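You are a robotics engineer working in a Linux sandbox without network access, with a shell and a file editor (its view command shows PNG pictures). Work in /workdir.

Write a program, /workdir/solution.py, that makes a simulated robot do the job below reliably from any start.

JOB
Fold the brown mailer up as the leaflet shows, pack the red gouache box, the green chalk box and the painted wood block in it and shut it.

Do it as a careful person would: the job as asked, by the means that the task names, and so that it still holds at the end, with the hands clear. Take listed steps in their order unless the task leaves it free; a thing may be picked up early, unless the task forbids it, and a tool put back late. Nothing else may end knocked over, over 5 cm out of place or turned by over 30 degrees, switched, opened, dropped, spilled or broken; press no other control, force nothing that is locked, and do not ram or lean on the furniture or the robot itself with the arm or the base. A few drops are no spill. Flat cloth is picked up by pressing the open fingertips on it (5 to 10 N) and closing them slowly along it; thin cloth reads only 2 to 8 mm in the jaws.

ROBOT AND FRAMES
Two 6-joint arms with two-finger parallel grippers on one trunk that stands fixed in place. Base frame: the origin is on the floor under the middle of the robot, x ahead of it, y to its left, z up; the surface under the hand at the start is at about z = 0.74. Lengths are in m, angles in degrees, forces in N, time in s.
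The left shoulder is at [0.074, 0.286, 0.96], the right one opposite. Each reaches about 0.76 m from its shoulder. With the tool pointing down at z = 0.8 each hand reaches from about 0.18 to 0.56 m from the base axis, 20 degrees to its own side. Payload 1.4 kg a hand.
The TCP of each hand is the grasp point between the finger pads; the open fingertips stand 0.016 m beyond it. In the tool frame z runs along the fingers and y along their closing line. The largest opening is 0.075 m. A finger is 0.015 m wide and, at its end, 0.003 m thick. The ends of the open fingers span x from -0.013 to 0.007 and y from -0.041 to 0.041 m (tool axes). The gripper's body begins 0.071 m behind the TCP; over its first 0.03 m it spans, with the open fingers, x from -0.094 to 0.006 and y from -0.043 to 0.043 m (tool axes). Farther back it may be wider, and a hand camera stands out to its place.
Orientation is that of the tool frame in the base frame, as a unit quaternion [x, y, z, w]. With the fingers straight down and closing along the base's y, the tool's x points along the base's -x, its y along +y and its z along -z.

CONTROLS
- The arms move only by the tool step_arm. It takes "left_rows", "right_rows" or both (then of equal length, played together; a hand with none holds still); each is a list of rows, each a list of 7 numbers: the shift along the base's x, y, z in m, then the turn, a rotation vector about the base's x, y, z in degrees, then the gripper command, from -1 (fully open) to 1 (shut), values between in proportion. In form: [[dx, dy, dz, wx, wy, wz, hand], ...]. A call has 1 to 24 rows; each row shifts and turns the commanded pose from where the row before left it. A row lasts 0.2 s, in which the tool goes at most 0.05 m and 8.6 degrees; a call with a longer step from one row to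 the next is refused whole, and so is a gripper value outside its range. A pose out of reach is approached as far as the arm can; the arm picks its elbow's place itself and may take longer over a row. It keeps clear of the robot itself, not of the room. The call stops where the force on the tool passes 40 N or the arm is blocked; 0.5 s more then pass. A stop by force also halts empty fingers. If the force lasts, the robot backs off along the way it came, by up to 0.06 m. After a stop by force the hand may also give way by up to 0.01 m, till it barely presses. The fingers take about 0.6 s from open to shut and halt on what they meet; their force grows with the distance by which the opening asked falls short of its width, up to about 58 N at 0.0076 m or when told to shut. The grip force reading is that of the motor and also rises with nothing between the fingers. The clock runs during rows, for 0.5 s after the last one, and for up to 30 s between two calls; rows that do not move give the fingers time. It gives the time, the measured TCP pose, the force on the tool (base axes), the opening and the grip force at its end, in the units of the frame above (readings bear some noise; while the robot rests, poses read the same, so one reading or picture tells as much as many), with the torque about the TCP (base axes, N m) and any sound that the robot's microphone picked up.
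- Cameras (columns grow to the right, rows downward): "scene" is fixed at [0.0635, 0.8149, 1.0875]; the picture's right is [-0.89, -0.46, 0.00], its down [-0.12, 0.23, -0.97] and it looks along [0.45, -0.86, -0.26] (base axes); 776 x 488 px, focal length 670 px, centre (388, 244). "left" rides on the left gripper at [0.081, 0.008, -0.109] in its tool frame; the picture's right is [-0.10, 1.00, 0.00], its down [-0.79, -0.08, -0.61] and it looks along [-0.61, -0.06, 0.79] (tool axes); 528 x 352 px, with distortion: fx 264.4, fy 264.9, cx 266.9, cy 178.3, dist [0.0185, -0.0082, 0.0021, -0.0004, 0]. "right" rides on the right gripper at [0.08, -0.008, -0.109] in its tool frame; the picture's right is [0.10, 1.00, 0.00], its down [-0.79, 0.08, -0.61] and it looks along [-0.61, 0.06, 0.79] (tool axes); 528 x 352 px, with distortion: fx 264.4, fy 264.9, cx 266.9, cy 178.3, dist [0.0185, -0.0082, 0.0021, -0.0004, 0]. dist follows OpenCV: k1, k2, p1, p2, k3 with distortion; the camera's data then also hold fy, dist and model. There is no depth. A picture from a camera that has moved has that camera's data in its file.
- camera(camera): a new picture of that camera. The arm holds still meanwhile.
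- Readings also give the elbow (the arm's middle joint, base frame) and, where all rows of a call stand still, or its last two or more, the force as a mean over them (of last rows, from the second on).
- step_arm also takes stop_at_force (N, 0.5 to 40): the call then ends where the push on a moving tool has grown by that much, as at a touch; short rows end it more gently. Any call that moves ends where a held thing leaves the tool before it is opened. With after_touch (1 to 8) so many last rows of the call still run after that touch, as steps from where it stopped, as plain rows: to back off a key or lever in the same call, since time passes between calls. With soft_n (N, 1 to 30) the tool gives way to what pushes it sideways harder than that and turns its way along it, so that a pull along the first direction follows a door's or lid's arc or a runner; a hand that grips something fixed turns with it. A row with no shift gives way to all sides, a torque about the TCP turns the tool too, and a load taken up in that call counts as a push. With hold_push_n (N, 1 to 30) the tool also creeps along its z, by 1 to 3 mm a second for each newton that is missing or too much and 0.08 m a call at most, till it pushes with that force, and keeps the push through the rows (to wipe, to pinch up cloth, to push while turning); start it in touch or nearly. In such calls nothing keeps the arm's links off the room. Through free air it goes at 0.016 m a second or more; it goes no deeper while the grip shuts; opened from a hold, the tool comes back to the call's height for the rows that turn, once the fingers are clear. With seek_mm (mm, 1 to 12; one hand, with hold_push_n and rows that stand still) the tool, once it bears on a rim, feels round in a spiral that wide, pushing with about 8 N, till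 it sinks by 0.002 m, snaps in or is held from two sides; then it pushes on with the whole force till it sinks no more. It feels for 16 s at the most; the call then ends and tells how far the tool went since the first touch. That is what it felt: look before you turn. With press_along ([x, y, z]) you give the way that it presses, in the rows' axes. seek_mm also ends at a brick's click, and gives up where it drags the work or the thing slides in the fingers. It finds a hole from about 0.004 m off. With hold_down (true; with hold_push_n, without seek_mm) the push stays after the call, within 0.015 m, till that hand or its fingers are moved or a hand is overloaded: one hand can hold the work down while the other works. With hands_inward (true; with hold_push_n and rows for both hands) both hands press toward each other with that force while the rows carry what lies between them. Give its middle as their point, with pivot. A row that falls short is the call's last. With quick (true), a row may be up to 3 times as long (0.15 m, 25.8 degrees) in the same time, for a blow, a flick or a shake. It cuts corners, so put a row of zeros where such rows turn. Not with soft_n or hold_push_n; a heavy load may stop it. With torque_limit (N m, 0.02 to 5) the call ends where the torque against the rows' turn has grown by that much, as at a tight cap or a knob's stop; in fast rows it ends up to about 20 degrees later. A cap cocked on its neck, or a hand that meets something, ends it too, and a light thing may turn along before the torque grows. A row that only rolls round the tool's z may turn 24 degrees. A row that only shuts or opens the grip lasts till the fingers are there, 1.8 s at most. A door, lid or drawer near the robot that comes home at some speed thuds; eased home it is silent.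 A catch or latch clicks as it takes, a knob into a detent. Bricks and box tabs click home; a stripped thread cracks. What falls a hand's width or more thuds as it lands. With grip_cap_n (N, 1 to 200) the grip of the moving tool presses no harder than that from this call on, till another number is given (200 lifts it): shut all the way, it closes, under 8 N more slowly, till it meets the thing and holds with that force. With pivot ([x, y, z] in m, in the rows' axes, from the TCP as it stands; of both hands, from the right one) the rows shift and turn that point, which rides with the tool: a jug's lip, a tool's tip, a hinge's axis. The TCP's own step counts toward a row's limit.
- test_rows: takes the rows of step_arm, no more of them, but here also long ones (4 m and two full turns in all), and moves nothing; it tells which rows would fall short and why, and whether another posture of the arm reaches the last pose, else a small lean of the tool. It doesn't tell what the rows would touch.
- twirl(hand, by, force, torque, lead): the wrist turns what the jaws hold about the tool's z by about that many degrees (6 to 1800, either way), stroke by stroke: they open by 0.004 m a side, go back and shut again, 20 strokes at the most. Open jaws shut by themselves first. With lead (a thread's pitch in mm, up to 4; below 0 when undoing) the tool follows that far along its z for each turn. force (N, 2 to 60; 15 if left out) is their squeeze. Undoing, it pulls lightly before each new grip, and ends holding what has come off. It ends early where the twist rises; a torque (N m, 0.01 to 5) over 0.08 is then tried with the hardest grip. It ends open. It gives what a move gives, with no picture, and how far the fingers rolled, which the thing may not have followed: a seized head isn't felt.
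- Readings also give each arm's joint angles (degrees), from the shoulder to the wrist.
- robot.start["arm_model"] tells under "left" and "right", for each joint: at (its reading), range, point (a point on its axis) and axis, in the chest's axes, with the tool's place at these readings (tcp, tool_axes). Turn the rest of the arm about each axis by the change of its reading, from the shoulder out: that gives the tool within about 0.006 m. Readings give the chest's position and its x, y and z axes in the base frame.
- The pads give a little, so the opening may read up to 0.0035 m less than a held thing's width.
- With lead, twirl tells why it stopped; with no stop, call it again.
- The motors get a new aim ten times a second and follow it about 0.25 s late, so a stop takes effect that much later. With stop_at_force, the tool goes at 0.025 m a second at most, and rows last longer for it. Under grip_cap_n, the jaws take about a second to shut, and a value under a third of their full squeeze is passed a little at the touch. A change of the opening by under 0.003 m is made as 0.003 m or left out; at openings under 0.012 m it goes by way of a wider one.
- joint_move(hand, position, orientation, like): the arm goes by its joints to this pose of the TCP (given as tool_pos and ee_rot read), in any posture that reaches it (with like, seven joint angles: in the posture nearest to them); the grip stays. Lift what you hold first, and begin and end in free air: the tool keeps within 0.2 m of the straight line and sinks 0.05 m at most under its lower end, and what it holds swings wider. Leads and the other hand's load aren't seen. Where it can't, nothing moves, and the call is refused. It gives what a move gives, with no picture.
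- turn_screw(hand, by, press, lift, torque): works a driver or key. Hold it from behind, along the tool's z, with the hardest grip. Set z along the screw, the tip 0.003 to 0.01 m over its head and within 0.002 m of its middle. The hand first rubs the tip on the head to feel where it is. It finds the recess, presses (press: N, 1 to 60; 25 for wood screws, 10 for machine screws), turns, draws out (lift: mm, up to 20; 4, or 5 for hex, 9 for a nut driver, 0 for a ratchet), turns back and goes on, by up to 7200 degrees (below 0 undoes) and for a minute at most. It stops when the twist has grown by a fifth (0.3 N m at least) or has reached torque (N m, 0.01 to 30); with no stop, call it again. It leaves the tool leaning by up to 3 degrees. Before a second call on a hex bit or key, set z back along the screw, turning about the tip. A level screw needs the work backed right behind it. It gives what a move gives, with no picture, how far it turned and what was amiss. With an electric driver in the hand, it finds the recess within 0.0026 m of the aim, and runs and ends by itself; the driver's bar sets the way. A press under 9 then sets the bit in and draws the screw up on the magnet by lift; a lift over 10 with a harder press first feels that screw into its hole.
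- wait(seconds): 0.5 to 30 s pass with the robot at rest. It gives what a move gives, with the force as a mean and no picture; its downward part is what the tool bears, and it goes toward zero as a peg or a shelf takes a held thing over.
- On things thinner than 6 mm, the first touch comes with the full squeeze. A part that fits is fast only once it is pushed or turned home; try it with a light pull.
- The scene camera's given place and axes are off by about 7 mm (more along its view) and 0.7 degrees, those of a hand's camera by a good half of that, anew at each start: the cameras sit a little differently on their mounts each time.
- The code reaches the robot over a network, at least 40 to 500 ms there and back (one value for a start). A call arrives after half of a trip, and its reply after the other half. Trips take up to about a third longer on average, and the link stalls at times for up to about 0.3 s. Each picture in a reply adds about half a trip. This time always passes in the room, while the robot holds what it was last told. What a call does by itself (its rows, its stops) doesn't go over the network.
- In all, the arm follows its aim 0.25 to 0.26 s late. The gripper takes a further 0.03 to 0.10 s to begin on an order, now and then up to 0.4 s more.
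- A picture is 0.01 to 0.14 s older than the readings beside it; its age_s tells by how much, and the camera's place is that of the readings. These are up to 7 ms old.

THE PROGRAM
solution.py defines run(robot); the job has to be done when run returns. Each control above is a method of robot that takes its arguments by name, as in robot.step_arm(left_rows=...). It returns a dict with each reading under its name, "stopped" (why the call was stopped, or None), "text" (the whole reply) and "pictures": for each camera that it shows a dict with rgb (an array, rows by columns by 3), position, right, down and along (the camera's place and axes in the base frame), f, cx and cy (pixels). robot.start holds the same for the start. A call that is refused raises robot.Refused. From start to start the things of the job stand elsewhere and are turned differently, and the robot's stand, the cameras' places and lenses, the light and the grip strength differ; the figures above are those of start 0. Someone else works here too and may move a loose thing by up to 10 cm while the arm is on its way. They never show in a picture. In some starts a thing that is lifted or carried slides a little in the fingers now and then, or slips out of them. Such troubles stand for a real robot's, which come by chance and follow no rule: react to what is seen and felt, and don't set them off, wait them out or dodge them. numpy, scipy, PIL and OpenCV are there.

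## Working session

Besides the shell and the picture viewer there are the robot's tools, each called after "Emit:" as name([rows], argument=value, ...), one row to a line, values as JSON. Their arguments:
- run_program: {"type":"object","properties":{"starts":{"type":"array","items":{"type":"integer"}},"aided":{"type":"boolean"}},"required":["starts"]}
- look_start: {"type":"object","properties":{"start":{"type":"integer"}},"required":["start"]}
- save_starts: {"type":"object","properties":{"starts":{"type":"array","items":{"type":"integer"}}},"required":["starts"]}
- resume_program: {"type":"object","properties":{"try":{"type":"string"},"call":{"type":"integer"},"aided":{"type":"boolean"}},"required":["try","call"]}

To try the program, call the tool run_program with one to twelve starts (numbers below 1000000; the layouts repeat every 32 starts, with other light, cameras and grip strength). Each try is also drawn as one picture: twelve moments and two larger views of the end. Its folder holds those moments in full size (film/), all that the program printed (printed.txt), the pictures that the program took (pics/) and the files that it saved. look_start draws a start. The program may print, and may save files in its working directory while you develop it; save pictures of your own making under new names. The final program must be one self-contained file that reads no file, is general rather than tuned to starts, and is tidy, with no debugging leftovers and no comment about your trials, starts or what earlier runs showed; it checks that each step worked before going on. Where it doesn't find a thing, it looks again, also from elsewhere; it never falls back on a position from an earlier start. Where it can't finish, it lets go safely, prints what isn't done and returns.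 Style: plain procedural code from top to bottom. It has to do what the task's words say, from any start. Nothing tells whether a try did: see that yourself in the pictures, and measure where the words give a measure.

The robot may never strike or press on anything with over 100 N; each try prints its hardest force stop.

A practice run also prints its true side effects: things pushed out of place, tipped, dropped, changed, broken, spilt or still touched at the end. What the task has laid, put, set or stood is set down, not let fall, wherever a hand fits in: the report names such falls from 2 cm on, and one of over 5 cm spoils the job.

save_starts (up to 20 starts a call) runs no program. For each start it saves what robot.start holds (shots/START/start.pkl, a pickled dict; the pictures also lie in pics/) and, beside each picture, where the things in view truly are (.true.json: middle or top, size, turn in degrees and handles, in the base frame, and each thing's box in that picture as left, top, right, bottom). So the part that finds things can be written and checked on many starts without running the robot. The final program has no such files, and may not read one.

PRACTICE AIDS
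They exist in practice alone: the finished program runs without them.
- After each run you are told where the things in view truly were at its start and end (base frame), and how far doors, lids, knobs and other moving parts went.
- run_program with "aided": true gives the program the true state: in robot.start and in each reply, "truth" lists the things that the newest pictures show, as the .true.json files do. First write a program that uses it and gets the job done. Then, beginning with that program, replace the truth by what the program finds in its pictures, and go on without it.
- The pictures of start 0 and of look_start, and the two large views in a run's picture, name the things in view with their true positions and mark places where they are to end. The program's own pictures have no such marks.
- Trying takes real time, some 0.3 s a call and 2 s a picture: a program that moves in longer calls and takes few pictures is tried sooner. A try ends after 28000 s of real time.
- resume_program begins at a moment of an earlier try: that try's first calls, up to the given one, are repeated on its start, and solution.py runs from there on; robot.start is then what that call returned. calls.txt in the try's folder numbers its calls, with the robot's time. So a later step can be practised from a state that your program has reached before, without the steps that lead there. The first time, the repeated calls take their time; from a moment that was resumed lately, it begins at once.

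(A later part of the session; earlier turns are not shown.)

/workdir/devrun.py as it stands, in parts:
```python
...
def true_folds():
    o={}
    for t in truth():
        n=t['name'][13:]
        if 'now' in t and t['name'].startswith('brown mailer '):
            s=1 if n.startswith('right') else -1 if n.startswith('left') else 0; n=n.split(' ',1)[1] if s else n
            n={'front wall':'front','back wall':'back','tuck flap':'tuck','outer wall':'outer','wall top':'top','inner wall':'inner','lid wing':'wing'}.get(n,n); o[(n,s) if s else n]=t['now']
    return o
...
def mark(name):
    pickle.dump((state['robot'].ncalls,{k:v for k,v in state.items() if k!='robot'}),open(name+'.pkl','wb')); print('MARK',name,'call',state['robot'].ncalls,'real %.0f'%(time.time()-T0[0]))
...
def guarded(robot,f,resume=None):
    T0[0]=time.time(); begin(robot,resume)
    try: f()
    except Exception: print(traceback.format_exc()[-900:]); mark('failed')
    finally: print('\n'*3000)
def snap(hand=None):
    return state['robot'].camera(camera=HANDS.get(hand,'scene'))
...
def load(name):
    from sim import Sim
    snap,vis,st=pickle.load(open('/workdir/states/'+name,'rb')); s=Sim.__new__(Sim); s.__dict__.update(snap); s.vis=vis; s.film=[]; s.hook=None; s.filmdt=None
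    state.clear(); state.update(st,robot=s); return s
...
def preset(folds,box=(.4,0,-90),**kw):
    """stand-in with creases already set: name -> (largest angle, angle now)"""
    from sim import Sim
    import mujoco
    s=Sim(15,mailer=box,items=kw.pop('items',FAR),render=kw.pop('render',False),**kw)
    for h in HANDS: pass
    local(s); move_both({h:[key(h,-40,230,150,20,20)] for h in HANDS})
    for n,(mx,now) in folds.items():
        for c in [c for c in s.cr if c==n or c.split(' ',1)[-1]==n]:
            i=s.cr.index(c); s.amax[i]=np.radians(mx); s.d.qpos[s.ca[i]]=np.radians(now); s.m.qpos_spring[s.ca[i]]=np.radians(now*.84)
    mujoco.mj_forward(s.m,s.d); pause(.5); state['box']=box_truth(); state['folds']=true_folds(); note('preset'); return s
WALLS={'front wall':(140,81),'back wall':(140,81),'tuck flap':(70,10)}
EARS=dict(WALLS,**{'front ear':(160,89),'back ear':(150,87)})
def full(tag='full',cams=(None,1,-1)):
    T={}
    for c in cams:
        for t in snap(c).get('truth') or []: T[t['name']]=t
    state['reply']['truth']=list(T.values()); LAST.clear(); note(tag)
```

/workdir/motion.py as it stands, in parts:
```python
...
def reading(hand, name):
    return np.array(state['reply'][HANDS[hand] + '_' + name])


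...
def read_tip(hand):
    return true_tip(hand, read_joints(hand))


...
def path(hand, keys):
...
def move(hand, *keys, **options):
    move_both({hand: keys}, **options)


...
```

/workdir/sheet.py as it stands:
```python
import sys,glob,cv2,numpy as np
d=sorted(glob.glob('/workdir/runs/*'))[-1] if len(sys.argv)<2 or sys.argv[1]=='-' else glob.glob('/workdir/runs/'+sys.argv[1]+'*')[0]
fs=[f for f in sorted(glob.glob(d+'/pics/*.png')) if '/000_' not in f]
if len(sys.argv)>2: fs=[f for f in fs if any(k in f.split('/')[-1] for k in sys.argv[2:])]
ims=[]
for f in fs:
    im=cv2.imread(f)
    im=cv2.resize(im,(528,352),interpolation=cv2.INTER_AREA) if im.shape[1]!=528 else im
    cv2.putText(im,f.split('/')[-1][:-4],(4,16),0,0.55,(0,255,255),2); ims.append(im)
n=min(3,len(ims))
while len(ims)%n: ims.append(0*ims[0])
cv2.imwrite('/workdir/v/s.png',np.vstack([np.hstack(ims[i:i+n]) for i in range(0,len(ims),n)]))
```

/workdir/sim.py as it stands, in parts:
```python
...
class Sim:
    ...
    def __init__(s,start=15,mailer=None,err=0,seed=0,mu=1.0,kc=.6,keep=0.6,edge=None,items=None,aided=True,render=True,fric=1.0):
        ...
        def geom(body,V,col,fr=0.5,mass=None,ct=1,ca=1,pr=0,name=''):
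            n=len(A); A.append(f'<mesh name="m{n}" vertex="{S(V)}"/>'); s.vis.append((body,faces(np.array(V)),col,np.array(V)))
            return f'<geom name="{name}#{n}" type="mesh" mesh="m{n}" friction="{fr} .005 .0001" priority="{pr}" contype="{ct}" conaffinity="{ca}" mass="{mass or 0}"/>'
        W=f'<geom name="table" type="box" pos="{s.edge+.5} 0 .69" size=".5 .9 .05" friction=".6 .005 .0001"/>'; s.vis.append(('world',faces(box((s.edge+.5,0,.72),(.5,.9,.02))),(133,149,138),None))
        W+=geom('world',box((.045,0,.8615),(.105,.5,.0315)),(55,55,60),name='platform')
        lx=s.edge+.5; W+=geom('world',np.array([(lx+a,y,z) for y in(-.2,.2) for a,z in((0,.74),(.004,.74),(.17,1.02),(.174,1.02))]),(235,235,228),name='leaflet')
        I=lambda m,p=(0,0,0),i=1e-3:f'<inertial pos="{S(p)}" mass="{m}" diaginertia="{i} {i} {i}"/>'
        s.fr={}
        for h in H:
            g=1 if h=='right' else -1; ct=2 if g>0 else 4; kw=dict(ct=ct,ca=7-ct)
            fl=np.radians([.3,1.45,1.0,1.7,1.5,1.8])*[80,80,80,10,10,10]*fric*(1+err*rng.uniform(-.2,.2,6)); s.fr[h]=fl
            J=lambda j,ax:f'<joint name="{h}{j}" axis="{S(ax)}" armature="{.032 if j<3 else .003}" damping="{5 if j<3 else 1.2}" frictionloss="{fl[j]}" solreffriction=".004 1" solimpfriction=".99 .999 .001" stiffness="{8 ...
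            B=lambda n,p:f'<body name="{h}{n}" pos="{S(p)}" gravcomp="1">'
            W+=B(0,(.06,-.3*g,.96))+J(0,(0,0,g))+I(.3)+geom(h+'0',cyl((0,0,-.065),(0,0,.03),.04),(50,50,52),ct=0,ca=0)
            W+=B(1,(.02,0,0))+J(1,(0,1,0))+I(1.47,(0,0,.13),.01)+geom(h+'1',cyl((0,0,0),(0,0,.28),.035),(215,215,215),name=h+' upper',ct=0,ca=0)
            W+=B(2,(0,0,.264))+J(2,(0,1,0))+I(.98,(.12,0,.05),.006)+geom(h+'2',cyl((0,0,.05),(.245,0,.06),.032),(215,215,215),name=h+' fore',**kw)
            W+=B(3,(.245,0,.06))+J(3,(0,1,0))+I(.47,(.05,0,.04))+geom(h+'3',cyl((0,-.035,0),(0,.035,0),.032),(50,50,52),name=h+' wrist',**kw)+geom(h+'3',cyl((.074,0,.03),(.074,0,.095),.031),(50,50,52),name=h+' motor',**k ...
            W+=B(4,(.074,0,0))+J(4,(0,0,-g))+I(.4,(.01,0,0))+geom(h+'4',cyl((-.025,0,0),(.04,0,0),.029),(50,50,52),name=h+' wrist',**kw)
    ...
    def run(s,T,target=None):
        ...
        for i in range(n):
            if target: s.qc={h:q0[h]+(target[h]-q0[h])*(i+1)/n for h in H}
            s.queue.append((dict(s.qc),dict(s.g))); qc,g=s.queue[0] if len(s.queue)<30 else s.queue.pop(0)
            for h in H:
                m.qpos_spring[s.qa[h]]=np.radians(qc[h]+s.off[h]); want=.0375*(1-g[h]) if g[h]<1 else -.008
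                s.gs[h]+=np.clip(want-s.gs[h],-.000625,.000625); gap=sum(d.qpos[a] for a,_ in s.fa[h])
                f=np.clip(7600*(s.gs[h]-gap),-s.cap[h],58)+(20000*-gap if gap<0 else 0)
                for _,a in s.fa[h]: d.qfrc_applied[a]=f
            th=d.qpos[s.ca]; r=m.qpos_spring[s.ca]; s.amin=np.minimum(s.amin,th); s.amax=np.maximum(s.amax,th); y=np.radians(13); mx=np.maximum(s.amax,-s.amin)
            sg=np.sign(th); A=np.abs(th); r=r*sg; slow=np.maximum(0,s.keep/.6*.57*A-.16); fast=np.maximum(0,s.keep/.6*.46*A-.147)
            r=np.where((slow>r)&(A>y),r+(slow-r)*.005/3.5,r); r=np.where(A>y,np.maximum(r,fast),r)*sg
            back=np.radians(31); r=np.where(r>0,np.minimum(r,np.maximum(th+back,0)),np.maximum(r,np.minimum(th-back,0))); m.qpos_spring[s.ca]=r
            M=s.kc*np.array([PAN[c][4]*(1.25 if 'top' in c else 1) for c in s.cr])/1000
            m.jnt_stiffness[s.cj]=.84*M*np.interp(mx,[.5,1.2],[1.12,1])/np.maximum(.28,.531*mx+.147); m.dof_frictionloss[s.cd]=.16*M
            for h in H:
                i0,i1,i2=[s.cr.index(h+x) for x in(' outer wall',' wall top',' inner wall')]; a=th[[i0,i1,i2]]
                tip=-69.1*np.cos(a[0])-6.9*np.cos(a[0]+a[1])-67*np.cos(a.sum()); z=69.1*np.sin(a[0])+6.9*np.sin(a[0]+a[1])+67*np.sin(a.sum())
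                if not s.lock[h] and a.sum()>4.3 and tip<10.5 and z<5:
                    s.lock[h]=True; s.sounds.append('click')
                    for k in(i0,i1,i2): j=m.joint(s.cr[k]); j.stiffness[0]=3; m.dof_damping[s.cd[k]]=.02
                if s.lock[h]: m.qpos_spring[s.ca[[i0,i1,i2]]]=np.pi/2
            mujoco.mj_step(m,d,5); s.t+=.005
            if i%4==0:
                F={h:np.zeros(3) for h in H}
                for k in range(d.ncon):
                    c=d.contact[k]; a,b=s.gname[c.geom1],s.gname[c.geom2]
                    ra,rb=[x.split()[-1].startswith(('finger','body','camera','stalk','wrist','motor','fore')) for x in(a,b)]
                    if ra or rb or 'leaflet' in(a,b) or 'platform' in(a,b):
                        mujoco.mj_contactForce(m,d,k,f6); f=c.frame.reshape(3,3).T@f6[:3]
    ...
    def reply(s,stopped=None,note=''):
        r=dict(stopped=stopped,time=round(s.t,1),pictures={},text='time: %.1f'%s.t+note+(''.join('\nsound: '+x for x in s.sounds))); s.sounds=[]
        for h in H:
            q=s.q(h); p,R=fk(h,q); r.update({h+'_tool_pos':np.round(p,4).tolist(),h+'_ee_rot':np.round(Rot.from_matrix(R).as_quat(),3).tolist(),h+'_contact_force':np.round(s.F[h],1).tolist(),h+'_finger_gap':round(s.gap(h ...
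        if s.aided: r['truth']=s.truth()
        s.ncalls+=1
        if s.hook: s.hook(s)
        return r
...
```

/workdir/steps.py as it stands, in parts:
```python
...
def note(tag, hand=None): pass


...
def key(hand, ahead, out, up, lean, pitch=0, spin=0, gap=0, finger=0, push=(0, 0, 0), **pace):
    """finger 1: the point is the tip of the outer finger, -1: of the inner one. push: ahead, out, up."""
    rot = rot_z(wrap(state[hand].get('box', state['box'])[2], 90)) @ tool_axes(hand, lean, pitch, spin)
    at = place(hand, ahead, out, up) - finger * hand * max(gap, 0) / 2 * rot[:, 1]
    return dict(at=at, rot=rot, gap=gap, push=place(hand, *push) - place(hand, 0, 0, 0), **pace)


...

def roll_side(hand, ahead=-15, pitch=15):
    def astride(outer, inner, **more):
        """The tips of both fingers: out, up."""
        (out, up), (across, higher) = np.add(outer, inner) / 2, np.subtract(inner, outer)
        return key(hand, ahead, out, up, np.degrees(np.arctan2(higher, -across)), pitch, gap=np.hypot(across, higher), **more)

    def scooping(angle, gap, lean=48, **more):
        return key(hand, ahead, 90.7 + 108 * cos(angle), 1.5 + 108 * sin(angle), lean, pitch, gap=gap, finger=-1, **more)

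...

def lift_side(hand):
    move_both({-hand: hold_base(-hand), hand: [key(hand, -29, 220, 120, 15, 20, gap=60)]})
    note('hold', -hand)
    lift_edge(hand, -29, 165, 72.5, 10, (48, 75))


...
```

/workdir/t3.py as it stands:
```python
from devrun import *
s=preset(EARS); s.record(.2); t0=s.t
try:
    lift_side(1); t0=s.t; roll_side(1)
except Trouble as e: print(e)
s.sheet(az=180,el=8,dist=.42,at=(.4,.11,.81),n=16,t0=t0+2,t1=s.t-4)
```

View /workdir/v/s.png

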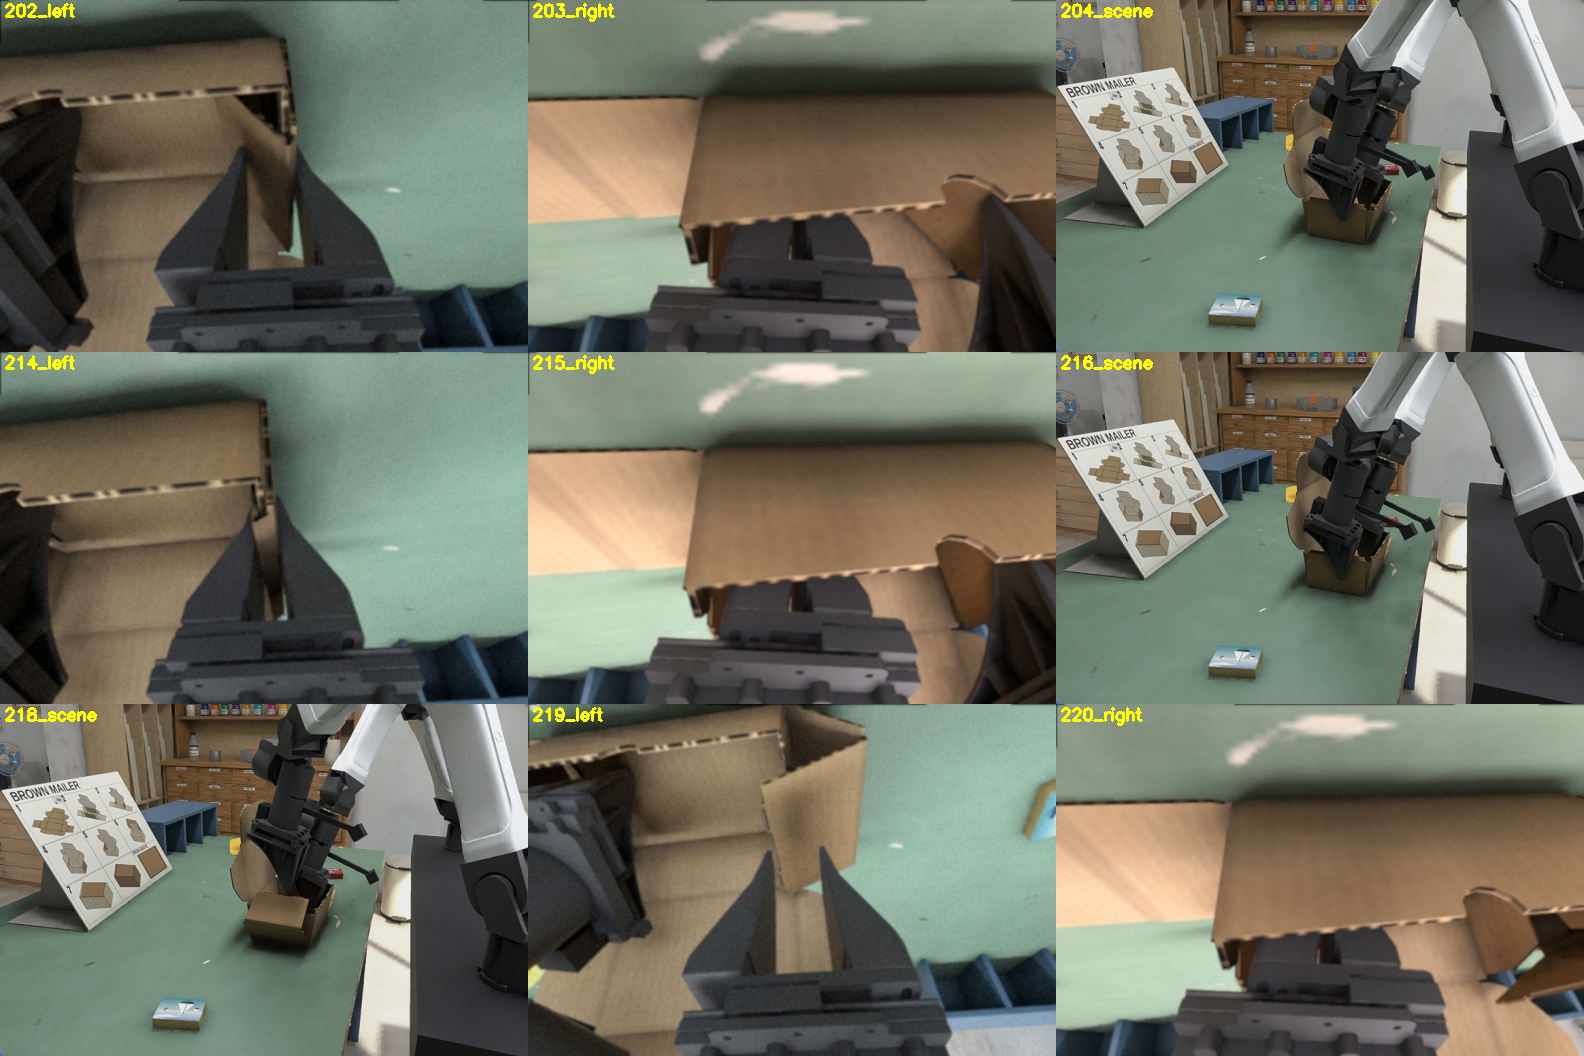

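```bash
cd /workdir
python3 - <<'E'
s=open('sim.py').read()
old=s[s.index("            m.jnt_stiffness[s.cj]=.84*M"):s.index("            for h in H:\n                i0,i1,i2")]
new='''            k=.84*M*np.interp(mx,[.5,1.2],[1.12,1])/np.maximum(.28,.531*mx+.147); s.rest=r; kf=.16*M/.02
            s.anchor=np.clip(getattr(s,'anchor',th),th-.02,th+.02); m.jnt_stiffness[s.cj]=k+kf; m.qpos_spring[s.ca]=(k*r+kf*s.anchor)/(k+kf); m.dof_frictionloss[s.cd]=0
'''
s=s.replace(old,new)
s=s.replace("th=d.qpos[s.ca]; r=m.qpos_spring[s.ca];","th=d.qpos[s.ca]; r=getattr(s,'rest',0*th);")
s=s.replace("a.sum()>4.3 and tip<10.5 and z<5:","a.sum()>4.3 and tip<10.5 and z<5 and a[1]>1.25:")
s=s.replace("""                    for k in(i0,i1,i2): j=m.joint(s.cr[k]); j.stiffness[0]=3; m.dof_damping[s.cd[k]]=.02
                if s.lock[h]: m.qpos_spring[s.ca[[i0,i1,i2]]]=np.pi/2""","""                if s.lock[h]: m.qpos_spring[s.ca[[i0,i1,i2]]]=np.pi/2; m.jnt_stiffness[s.cj[[i0,i1,i2]]]=3; m.dof_damping[s.cd[[i0,i1,i2]]]=.02""")
open('sim.py','w').write(s)
s=open('devrun.py').read()
s=s.replace("s.m.qpos_spring[s.ca[i]]=np.radians(now*.84)","s.rest[i]=np.radians(now*.84); s.anchor[i]=np.radians(now)+.02")
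s=s.replace("WALLS={'front wall':(140,81),'back wall':(140,81),'tuck flap':(70,10)}","WALLS={'front wall':(140,78),'back wall':(145,82),'tuck flap':(70,10)}")
s=s.replace("'front ear':(160,89),'back ear':(150,87)","'front ear':(160,85),'back ear':(145,82)")
open('devrun.py','w').write(s)
s=open('steps.py').read()
a=s.index("def roll_side"); b=s.index("def lift_side")
s=s[:a]+'''def roll_side(hand):
    def astride(outer, inner, ahead, pitch, **more):
        """outer, inner: the tips of the two fingers, as out and up."""
        (out, up), (across, higher) = np.add(outer, inner) / 2, np.subtract(inner, outer)
        return key(hand, ahead, out, up, np.degrees(np.arctan2(higher, -across)), pitch, gap=np.hypot(across, higher), **more)

    def scooping(angle, gap, **more):
        return key(hand, -5, 90.7 + 108 * cos(angle), 1.5 + 108 * sin(angle), 48, 15, gap=gap, finger=-1, **more)

    move(hand, key(hand, -5, 275, 40, 48, 15), key(hand, -5, 260, 10, 48, 15), scooping(5, 0, step=12),
         *[scooping(a, max(0, a - 40)) for a in range(10, 91, 5)], astride((96, 58), (58, 102), 0, 20, rows=3))
    note('in', hand)
    move(hand, astride((95, 52), (44, 86), 5, 27, rows=3), astride((94, 48), (44, 62), 10, 34, rows=3), astride((94, 38), (54, 40), 15, 41, rows=3))
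    note('140', hand)
    move(hand, astride((93, 30), (68, 30), 20, 47, rows=3), key(hand, 22, 87.5, 26, 0, 47, rows=3), dict(rows=2), grip_cap_n=58)
    note('shut', hand)
    move(hand, dict(rows=2), key(hand, 22, 87.5, 18, 0, 47, push=(0, 0, -25), rows=8), dict(rows=3), grip_cap_n=5)
    note('down', hand)
    move(hand, key(hand, 22, 87.5, 24, 0, 47, gap=26, rows=4), key(hand, -20, 87.5, 110, 0, 35, gap=26))
    note('free', hand)


'''+s[b:]
open('steps.py','w').write(s)
E
sed -i 's/az=180,el=8,dist=.42,at=(.4,.11,.81),n=16,t0=t0+2,t1=s.t-4/az=120,el=15,dist=.5,at=(.38,.09,.81),n=12,t0=t0+7,t1=s.t/' t3.py; time python3 t3.py
```

```text
  3   3 preset F=78 B=82 T=11 rbe=82 rfe=85 lbe=82 lfe=85  {}
  4   7 hold   r e(-3,-2,2) w0 F(-2,2,25) g0  {rf1|base 13 rf-1|base 12}
  6  15 top    l e(-1,-5,0) w1 F(-1,4,3) g60 lt=10 lI=41  {lf1|table 15 lf1|lI 9}
  9  26 top    l e(1,-11,-7) w2 F(-1,1,0) g60 lO=6 lI=68 box(1,0,0)  {lf1|lI 10 lf-1|lI 1 lf1|table 16}
 10  28 set    l e(0,3,0) w1 F(0,0,0) g60 lO=0 lt=2 lI=32  {lf1|lI 1}
 12  35 in     l e(-4,-1,0) w1 F(-1,1,0) g58 B=80 lbe=90 lfe=90 lO=89 lt=7 lI=52  {lf-1|lI 2 lf1|lI 0 lf1|lO 1}
 13  38 140    l e(-5,-2,3) w1 F(-5,1,6) g40 lbe=91 lt=16 lI=122 box(2,0,0) CLEAR41  {lf-1|lI 4 lf1|lO 8}
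 14  40 shut   l e(1,-4,11) w2 F(-11,-29,12) g8 F=81 B=83 lt=53 lI=126 box(11,-4,-2) CLEAR44  {lf1|lO 45 lf-1|lI 65 lf1|lt 3}
 15  43 down   l e(-6,-10,-8) w5 F(7,-1,27) g24 lbe=90 lt=48 lI=119  {lf1|lO 14 lf-1|lI 25 lbody|lfe 29 lbody|lO 7}
 16  45 free   l e(4,-4,7) w1 F(0,0,0) g26 F=79 B=81 lbe=85 lO=51 lt=25 lI=74 box(0,4,5)  {lbody|lfe 29 lbody|lO 4 lf1|lO 13 lf-1|lI 9 lf1|lt 2}
real	0m20.298s
user	0m19.558s
sys	0m0.277s
```

View /workdir/v/f.png

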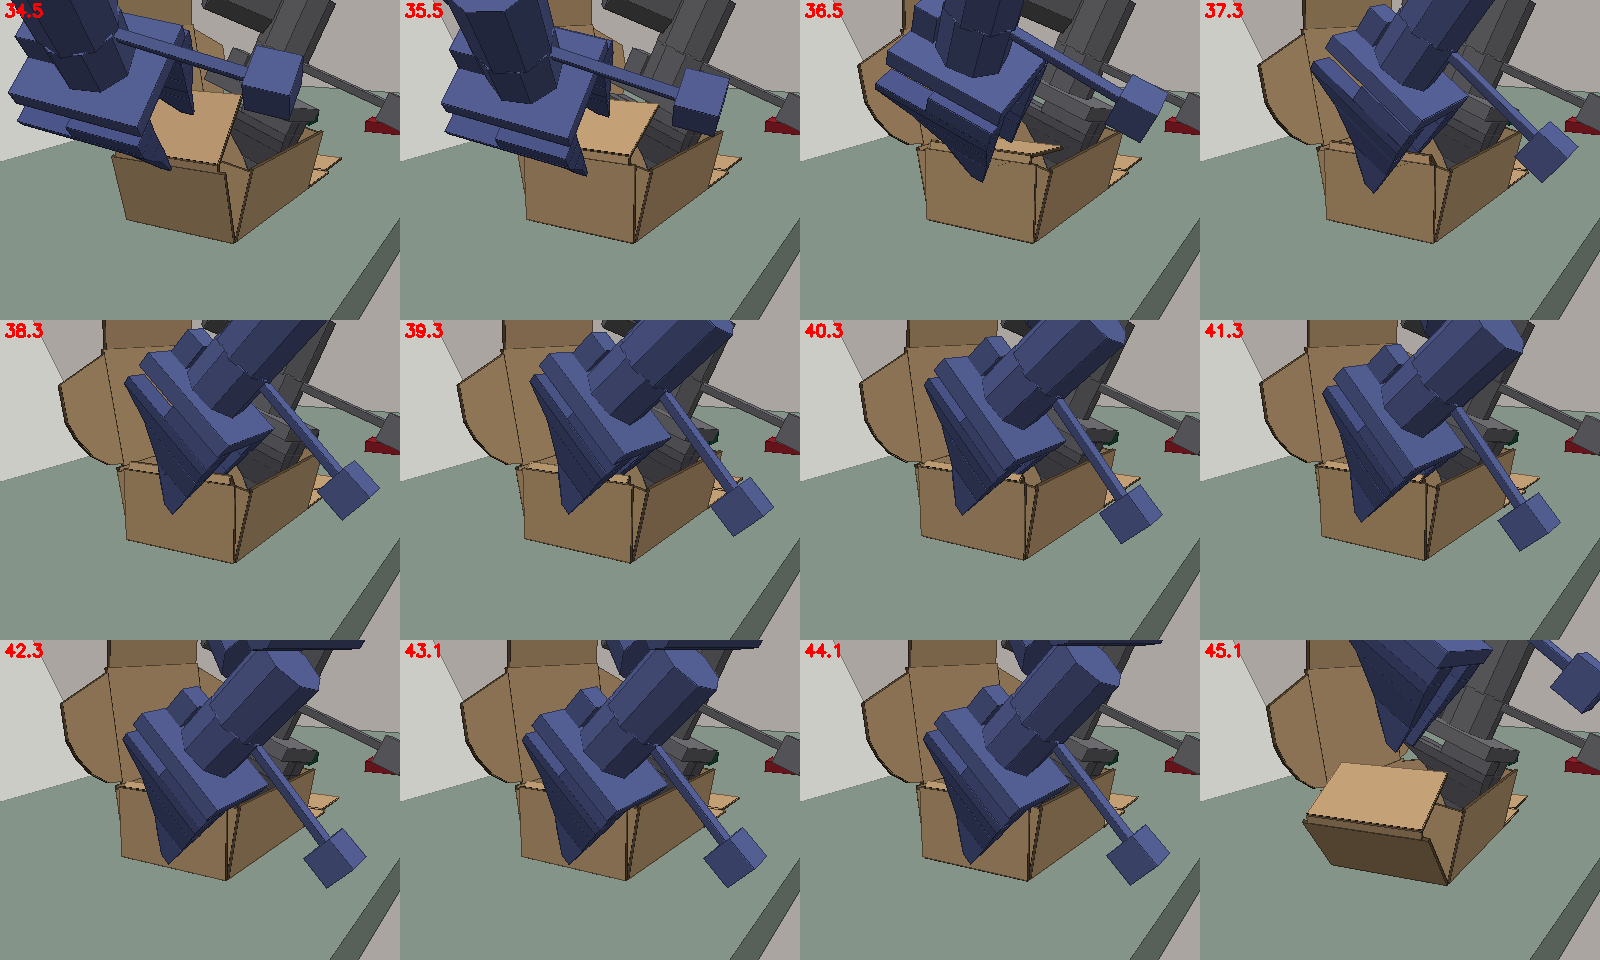

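```bash
cd /workdir; python3 - <<'E'
s=open('steps.py').read()
a=s.index("    move(hand, key(hand, -5, 275"); b=s.index("def lift_side")
s=s[:a]+'''    move(hand, key(hand, 5, 275, 40, 48, 15), key(hand, 5, 260, 10, 48, 15), scooping(5, 0, step=12),
         *[scooping(a, max(0, a - 40)) for a in range(10, 91, 5)], astride((96, 58), (58, 102), 20, 35, rows=3))
    note('in', hand)
    move(hand, astride((95, 52), (44, 86), 30, 44, rows=3), astride((94, 48), (44, 62), 36, 50, rows=3), astride((94, 38), (54, 40), 36, 50, rows=3))
    note('140', hand)
    move(hand, astride((93, 30), (68, 30), 36, 50, rows=3), key(hand, 36, 87.5, 28, 0, 50, rows=3), dict(rows=2), grip_cap_n=58)
    note('shut', hand)
    move(hand, dict(rows=2), key(hand, 36, 87.5, 22, 0, 50, push=(0, 0, -25), rows=8), dict(rows=3), grip_cap_n=8)
    note('down', hand)
    move(hand, key(hand, 36, 87.5, 28, 0, 50, gap=26, rows=4), key(hand, -10, 87.5, 110, 0, 35, gap=26))
    note('free', hand)


'''+s[b:]
s=s.replace("return key(hand, -5, 90.7 + 108 * cos(angle), 1.5 + 108 * sin(angle), 48, 15,","return key(hand, 5 + angle / 9, 90.7 + 108 * cos(angle), 1.5 + 108 * sin(angle), 48, 15 + angle / 7,")
open('steps.py','w').write(s)
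E
time python3 t3.py
```

```text
  3   3 preset F=78 B=82 T=11 rbe=82 rfe=85 lbe=82 lfe=85  {}
  4   7 hold   r e(-3,-2,2) w0 F(-2,2,25) g0  {rf1|base 13 rf-1|base 12}
  6  15 top    l e(-1,-5,0) w1 F(-1,4,3) g60 lt=10 lI=41  {lf1|table 15 lf1|lI 9}
  9  26 top    l e(1,-11,-7) w2 F(-1,1,0) g60 lO=6 lI=68 box(1,0,0)  {lf1|lI 10 lf-1|lI 1 lf1|table 16}
 10  28 set    l e(0,3,0) w1 F(0,0,0) g60 lO=0 lt=2 lI=32  {lf1|lI 1}
 12  35 in     l e(-5,-1,-1) w1 F(0,0,0) g58 B=80 lbe=90 lfe=90 lO=90 lt=7 lI=54  {lf-1|lI 3 lf1|lI 1 lf1|lO 3}
 13  38 140    l e(1,-2,5) w1 F(-4,1,5) g40 lt=14 lI=122 box(3,0,-1)  {lf-1|lI 3 lf1|lO 7}
 14  40 shut   l e(3,-7,15) w2 F(-12,5,18) g22 lt=28 lI=129 CLEAR40  {lf1|lO 29 lf-1|lI 43 lf1|lt 2}
 15  43 down   l e(7,-12,13) w4 F(-3,1,30) g32 lt=33 lI=118 box(4,0,-2)  {lf1|lO 16 lf-1|lI 33}
 16  45 free   l e(6,-3,8) w2 F(0,0,0) g26 lbe=85 lO=51 lt=12 lI=73 box(-11,8,8)  {lf1|lO 10 lf-1|lI 17 lf1|lt 3}
real	0m19.360s
user	0m19.330s
sys	0m0.128s
```

```bash
cd /workdir; cat > solution.py <<'E'
import sys; sys.path.insert(0,'/workdir')
from devrun import *
def go():
    hand=1
    def astride(outer, inner, ahead, pitch, **more):
        (out, up), (across, higher) = np.add(outer, inner) / 2, np.subtract(inner, outer)
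        return key(hand, ahead, out, up, np.degrees(np.arctan2(higher, -across)), pitch, gap=np.hypot(across, higher), **more)
    def scooping(angle, gap, **more):
        return key(hand, 5 + angle / 9, 90.7 + 108 * cos(angle), 1.5 + 108 * sin(angle), 48, 15 + angle / 7, gap=gap, finger=-1, **more)
    def tell(tag):
        note(tag,hand); T=true_folds(); print('     ',[T.get((k,-1)) for k in('outer','top','inner','front ear','back ear')],T.get('front'),T.get('back'),reading(hand,'gripper_force'), 'tip up %.0f'%(read_tip(hand)[0][2]-TABLE))
    move(hand, key(hand, 5, 275, 40, 48, 15), key(hand, 5, 260, 10, 48, 15), scooping(5, 0, step=12),
         *[scooping(a, max(0, a - 40)) for a in range(10, 91, 5)], astride((96, 58), (58, 102), 20, 35, rows=3))
    move(hand, astride((95, 52), (44, 86), 30, 44, rows=3), astride((94, 48), (44, 62), 34, 50, rows=3), astride((94, 38), (54, 40), 34, 50, rows=3))
    tell('140')
    move(hand, astride((93, 30), (68, 30), 34, 50, rows=3), key(hand, 34, 87.5, 28, 0, 50, rows=3), dict(rows=2), grip_cap_n=58)
    tell('shut'); snap()
    for cap,gap,up,f in [(58,18,26,0),(58,0,26,0),(8,0,22,10),(8,0,22,25),(58,0,22,25),(58,14,22,25),(58,0,22,25),(58,14,22,25)]:
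        move(hand,key(hand,34,87.5 if gap==0 else 93-gap/2,up,0,50,gap=gap,rows=4,push=(0,0,-f)),dict(rows=3),grip_cap_n=cap); tell('%d %d %d'%(cap,gap,f))
        if cap==8 and f==25: snap(); snap(1)
    move(hand, key(hand, 34, 87.5, 28, 0, 50, gap=26, rows=4), key(hand, -10, 87.5, 110, 0, 35, gap=26)); note('free',hand); full(); mark('rolled')
def run(robot): guarded(robot,go,('034_start15','lifted'))
E
```

```text
(no output)
```

Emit:
resume_program(try="runs/034_start15", call=158, aided=true)

```text
start 15: the program ran to its end; ended at 372 s after 9 calls; force stops 0; side effects: order box is still touched; order box left side is still touched; order box left inner is still touched; order box left roll is still touched; picture: runs/036_start15/film.png
truly, at the start (base frame, m): brown mailer middle [0.4, -0.052, 0.741], turned -86.0 degrees; red gouache box middle [0.382, -0.353, 0.748], turned -162.0 degrees; brown mailer inside top [0.404, -0.051, 0.743], turned -86.0 degrees; green chalk box middle [0.55, -0.374, 0.748], turned -155.0 degrees; painted wood block middle [0.47, 0.342, 0.748], turned 14.0 degrees; brown mailer left front ear middle [0.303, 0.055, 0.741], turned to -0.0 degrees (shut 90.0, open 0.0); brown mailer left outer wall middle [0.391, 0.074, 0.741], turned to -0.0 degrees (shut 90.0, open 0.0); brown mailer left wall top middle [0.389, 0.111, 0.741], turned to 0.0 degrees (shut 90.0, open 0.0); brown mailer left inner wall middle [0.386, 0.149, 0.741], turned to 0.0 degrees (shut 90.0, open 0.0); brown mailer front wall middle [0.309, -0.058, 0.741], turned to 0.0 degrees (shut 90.0, open 0.0); brown mailer left back ear middle [0.482, 0.067, 0.741], turned to 0.0 degrees (shut 90.0, open 0.0); brown mailer right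 front ear middle [0.318, -0.17, 0.741], turned to -0.0 degrees (shut 90.0, open 0.0); brown mailer back wall middle [0.491, -0.045, 0.741], turned to -0.0 degrees (shut 90.0, open 0.0); brown mailer right outer wall middle [0.408, -0.177, 0.741], turned to -0.0 degrees (shut 90.0, open 0.0); brown mailer left lid wing middle [0.573, 0.065, 0.741], turned to 0.0 degrees (shut 90.0, open 0.0); brown mailer right wall top middle [0.411, -0.215, 0.741], turned to 0.0 degrees (shut 90.0, open 0.0)
truly, at the end (base frame, m): brown mailer middle [0.398, -0.009, 0.741], turned -92.0 degrees; red gouache box middle [0.382, -0.353, 0.748], turned -162.0 degrees; brown mailer inside top [0.402, -0.009, 0.743], turned -92.0 degrees; painted wood block middle [0.47, 0.342, 0.748], turned 14.0 degrees; brown mailer left back ear middle [0.439, 0.077, 0.779], turned to 89.7 degrees (shut 90.0, open 0.0); brown mailer left inner wall middle [0.401, 0.07, 0.782], turned to 121.1 degrees (shut 90.0, open 0.0); brown mailer left outer wall middle [0.401, 0.082, 0.776], turned to 90.2 degrees (shut 90.0, open 0.0); brown mailer left wall top middle [0.401, 0.079, 0.813], turned to 46.4 degrees (shut 90.0, open 0.0); brown mailer right front ear middle [0.356, -0.097, 0.779], turned to 84.5 degrees (shut 90.0, open 0.0); brown mailer front wall middle [0.335, -0.006, 0.775], turned to 79.5 degrees (shut 90.0, open 0.0); brown mailer left front ear middle [0.363, 0.08, 0.779], turned to 89.8 degrees (shut 90.0, open 0.0); brown mailer right back ear middle [0.432, -0.102, 0.779], turned to 80.2 degrees (shut 90.0, open 0.0); brown mailer right outer wall middle [0.393, -0.134, 0.742], turned to 0.1 degrees (shut 90.0, open 0.0); brown mailer back wall middle [0.46, -0.011, 0.776], turned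 to 79.7 degrees (shut 90.0, open 0.0); brown mailer left lid wing middle [0.479, 0.093, 0.863], turned to 1.4 degrees (shut 90.0, open 0.0); brown mailer right wall top middle [0.391, -0.172, 0.742], turned to -0.0 degrees (shut 90.0, open 0.0)
truly, parts that move: brown mailer left front ear turns from 90 (shut) to 0 (open) degrees: -0 at the start, -0 to 92.5 on the way, 89.8 at the end; brown mailer left outer wall turns from 90 (shut) to 0 (open) degrees: -0 at the start, -0 to 90.9 on the way, 90.2 at the end; brown mailer left wall top turns from 90 (shut) to 0 (open) degrees: 0 at the start, 0 to 48.7 on the way, 46.4 at the end; brown mailer left inner wall turns from 90 (shut) to 0 (open) degrees: 0 at the start, 0 to 124.2 on the way, 121.1 at the end; brown mailer front wall turns from 90 (shut) to 0 (open) degrees: 0 at the start, 0 to 79.5 on the way, 79.5 at the end; brown mailer left back ear turns from 90 (shut) to 0 (open) degrees: 0 at the start, 0 to 92.9 on the way, 89.7 at the end; brown mailer right front ear turns from 90 (shut) to 0 (open) degrees: -0 at the start, -0 to 84.5 on the way, 84.5 at the end; brown mailer back wall turns from 90 (shut) to 0 (open) degrees: -0 at the start, -0 to 80.3 on the way, 79.7 at the end
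```

```bash
cd /workdir; ./last; python3 sheet.py
```

```text
/workdir/runs/036_start15
161 361 140    l e(7,-2,7) w2 F(-2,2,2) g40 lbe=93 lI=119 lt=14 lO=91 rfe=84 F=76 lfe=92 rbe=80 B=78 box(0,-5,-1)
      [90.9, 14.3, 119.4, 92.5, 92.9] 76.3 78.1 1.0 tip up 46
162 363 shut   l e(9,-3,15) w3 F(-7,4,12) g17 lbe=90 lI=124 lt=38 lfe=90
      [90.3, 37.8, 124.2, 89.9, 90.0] 76.7 78.3 39.3 tip up 43
164 365 58 18 0 l e(11,-3,14) w4 F(-6,5,8) g20
      [90.3, 36.3, 123.7, 89.9, 89.9] 77.4 78.6 17.0 tip up 40
165 367 58 0 0 l e(12,-1,14) w4 F(-2,2,6) g12 lt=49 F=78
      [90.4, 48.7, 124.1, 89.9, 89.9] 77.9 79.0 38.1 tip up 40
166 370 8 0 10 l e(11,0,9) w3 F(-1,2,15) g17 lI=122 lt=46
      [90.3, 46.1, 121.8, 89.9, 89.8] 78.7 79.4 9.4 tip up 31
42, 0.432]
left_contact_force: [-0.1, -0.3, 0.7]
left_mean force: [1.73, -0.24, 26.74]
left_moment: [-0.03, 0.13, 0.08]
left_finger_gap: 0.0174
left_gripper_force: 6.4
left_joint angles: [38.5, 31.3, 0.0, 131.9, -29.6, 115.4, 28.1]
left_elbow: [0.183, 0.2021, 1.1859]
right_tool_pos: [0.3733, -0.0618, 0.7545]
right_ee_rot: [-0.021, 0.986, 0.044, 0.161]
right_contact_force: [-1.1, 0.7, 3.6]
right_mean force: [-2.47, -2.3, 25.16]
right_moment: [0.07, 0.02, 0.02]
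right_finger_gap: 0.0
right_gripper_force: 0.1
right_joint angles: [36.5, 35.8, 0.0, 112.8, 13.2, 96.5, 33.1]
right_elbow: [0.2001, -0.196, 1.1741]
left joints allow a turn about the tool's z of: [150.0, -90.0]
chest position: [-0.0002, 0.0, 0.96]
chest axes: [[1.0, 0.0001, 0.0001], [-0.0001, 1.0, 0.0], [-0.0001, 0.0, 1.0]]
stops so far: 1
stopped in row 7 (left hand): the arm was blocked; the commanded pose is now the measured one
MARK failed call 167 real 116
```

```bash
cd /workdir; python3 - <<'E'
from devrun import *
n,st=pickle.load(open('runs/036_start15/failed.pkl','rb')); state.update(st)
print(state['reply']['text'][:400]); p,R=read_tip(1); print(p-[*state['box'][:2],TABLE],R[:,2]); 
rail=p-87*R[:,2]+6*R[:,0]; print('rail',rail-[*state['box'][:2],TABLE]); print(true_folds())
E
ls runs/036_start15/film; python3 -c "
import cv2,glob,numpy as np
f=sorted(glob.glob('/workdir/runs/036_start15/film/*'));print(cv2.imread(f[-1]).shape)"
```

```text
time: 372.0
left_tool_pos: [0.4271, 0.0749, 0.7794]
left_ee_rot: [-0.005, 0.901, -0.042, 0.432]
left_contact_force: [-0.1, -0.3, 0.7]
left_mean force: [1.73, -0.24, 26.74]
left_moment: [-0.03, 0.13, 0.08]
left_finger_gap: 0.0174
left_gripper_force: 6.4
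left_joint angles: [38.5, 31.3, 0.0, 131.9, -29.6, 115.4, 28.1]
left_elbow: [0.183, 0.2021, 1.1859]
right_tool_pos: [0.3733, -0.0618, 0.7545]
right
[46.7 84.2 31.1] [ 0.8 -0.  -0.6]
rail [-26.5  86.   78.6]
{('back ear', -1): 89.7, ('inner', -1): 121.1, ('outer', -1): 90.2, ('top', -1): 46.4, ('front ear', 1): 84.5, 'front': 79.5, ('front ear', -1): 89.7, ('back ear', 1): 80.2, ('outer', 1): 0.1, 'back': 79.7, ('wing', -1): 1.4, ('top', 1): -0.0}
00_348s.png
01_348s.png
02_348s.png
03_363s.png
04_363s.png
05_363s.png
06_363s.png
07_363s.png
08_363s.png
09_372s.png
10_372s.png
11_372s.png
(400, 640, 3)
```

View /workdir/runs/036_start15/film.png

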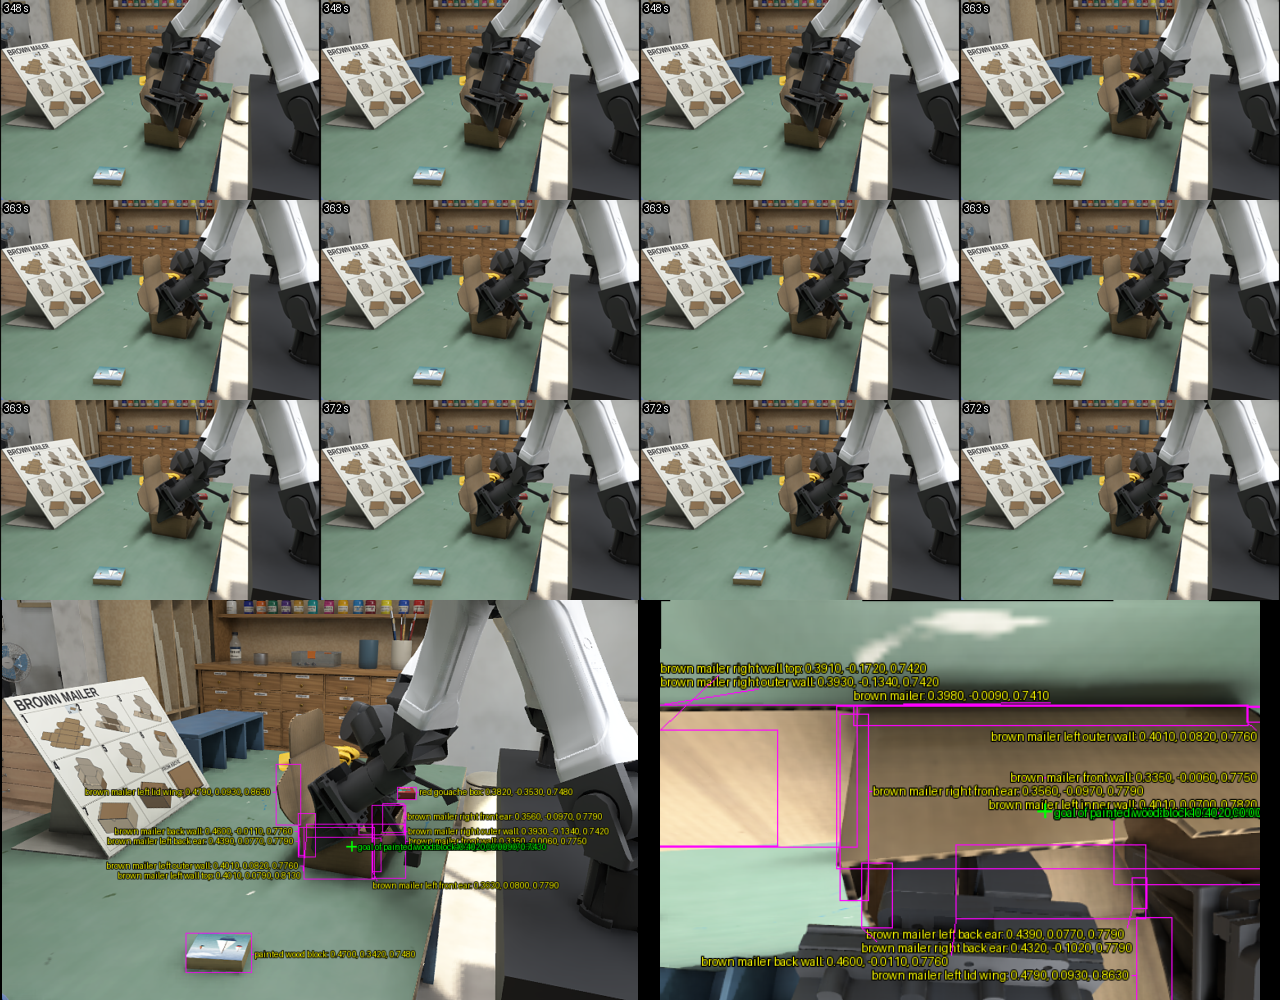

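```bash
cd /workdir
python3 - <<'E'
s=open('steps.py').read()
a=s.index("def roll_side"); b=s.index("def lift_side")
s=s[:a]+'''def roll_side(hand, ahead=-10, pitch=15):
    def astride(outer, inner, **more):
        """outer, inner: the tips of the two fingers, as out and up."""
        (out, up), (across, higher) = np.add(outer, inner) / 2, np.subtract(inner, outer)
        return key(hand, ahead, out, up, np.degrees(np.arctan2(higher, -across)), pitch, gap=np.hypot(across, higher), **more)

    def scooping(angle):
        reach = np.interp(angle, [10, 60], [108, 88])
        return key(hand, ahead, 90.7 + reach * cos(angle), 1.5 + reach * sin(angle), 48, pitch, gap=np.clip(angle - 50, 0, 36), finger=-1)

    move(hand, key(hand, ahead, 275, 40, 48, pitch), key(hand, ahead, 260, 10, 48, pitch), dict(scooping(5), step=12), *map(scooping, range(10, 96, 5)))
    note('in', hand)
    move(hand, astride((100, 60), (73, 83), rows=3))
    note('a', hand)
    move(hand, astride((98, 54), (66, 72), rows=3))
    note('b', hand)
    move(hand, astride((96, 48), (62, 58), rows=3))
    note('c', hand)
    move(hand, astride((95, 40), (62, 44), rows=3))
    note('d', hand)
    move(hand, astride((93, 28), (68, 28), rows=3), grip_cap_n=25)
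    note('e', hand)
    move(hand, key(hand, ahead, 87.3, 22, 0, pitch, rows=3), dict(rows=4))
    note('shut', hand)
    move(hand, key(hand, ahead, 87.3, 24, 0, pitch, gap=26, rows=4), key(hand, ahead, 87.3, 110, 0, pitch, gap=26))
    note('free', hand)


'''+s[b:]
open('steps.py','w').write(s)
E
sed -i 's/az=120,el=15,dist=.5,at=(.38,.09,.81),n=12,t0=t0+7,t1=s.t/az=180,el=4,dist=.33,at=(.4,.09,.81),n=12,t0=t0+6.5,t1=s.t-3/' t3.py; time python3 t3.py
```

```text
  3   3 preset F=78 B=82 T=11 rbe=82 rfe=85 lbe=82 lfe=85  {}
  4   7 hold   r e(-3,-2,2) w0 F(-2,2,25) g0  {rf1|base 13 rf-1|base 12}
  6  15 top    l e(-1,-5,0) w1 F(-1,4,3) g60 lt=10 lI=41  {lf1|table 15 lf1|lI 9}
  9  26 top    l e(1,-11,-7) w2 F(-1,1,0) g60 lO=6 lI=68 box(1,0,0)  {lf1|lI 10 lf-1|lI 1 lf1|table 16}
 10  28 set    l e(0,3,0) w1 F(0,0,0) g60 lO=0 lt=2 lI=32  {lf1|lI 1}
 12  35 in     l e(-1,-9,18) w4 F(-2,1,6) g36 B=80 lbe=89 lfe=89 lO=86 lt=5 lI=36  {lf-1|lI 3 lf1|lI 16}
 13  36 a      l e(1,-6,12) w2 F(0,1,3) g36 lO=90 lI=51  {lf1|lI 3 lf-1|lI 2 lf1|lt 6 lf1|lO 6}
 14  37 b      l e(2,-4,10) w2 F(-2,0,2) g37 lbe=91 lfe=91 lt=13 lI=72  {lf1|lO 4 lf-1|lI 2}
 15  38 c      l e(3,-3,6) w1 F(-1,0,2) g36 lt=15 lI=103  {lf-1|lI 3 lf1|lO 6}
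 16  40 d      l e(4,-2,7) w1 F(1,0,2) g33 lI=119  {lf-1|lI 3 lf1|lO 3}
 17  41 e      l e(3,-1,19) w1 F(-3,2,11) g28 lfe=90 lt=21 lI=124  {lf1|lO 25 lf-1|lI 20}
 18  43 shut   l e(3,-7,24) w1 F(-8,2,24) g26 lt=25 box(2,1,0)  {lf1|lO 26 lf-1|lI 23}
 19  45 free   l e(5,-6,11) w2 F(0,0,0) g26 lbe=85 lfe=88 lO=50 lt=8 lI=72 box(1,1,1)  {lf1|lO 26 lf-1|lI 23}
real	0m20.831s
user	0m19.412s
sys	0m0.267s
```

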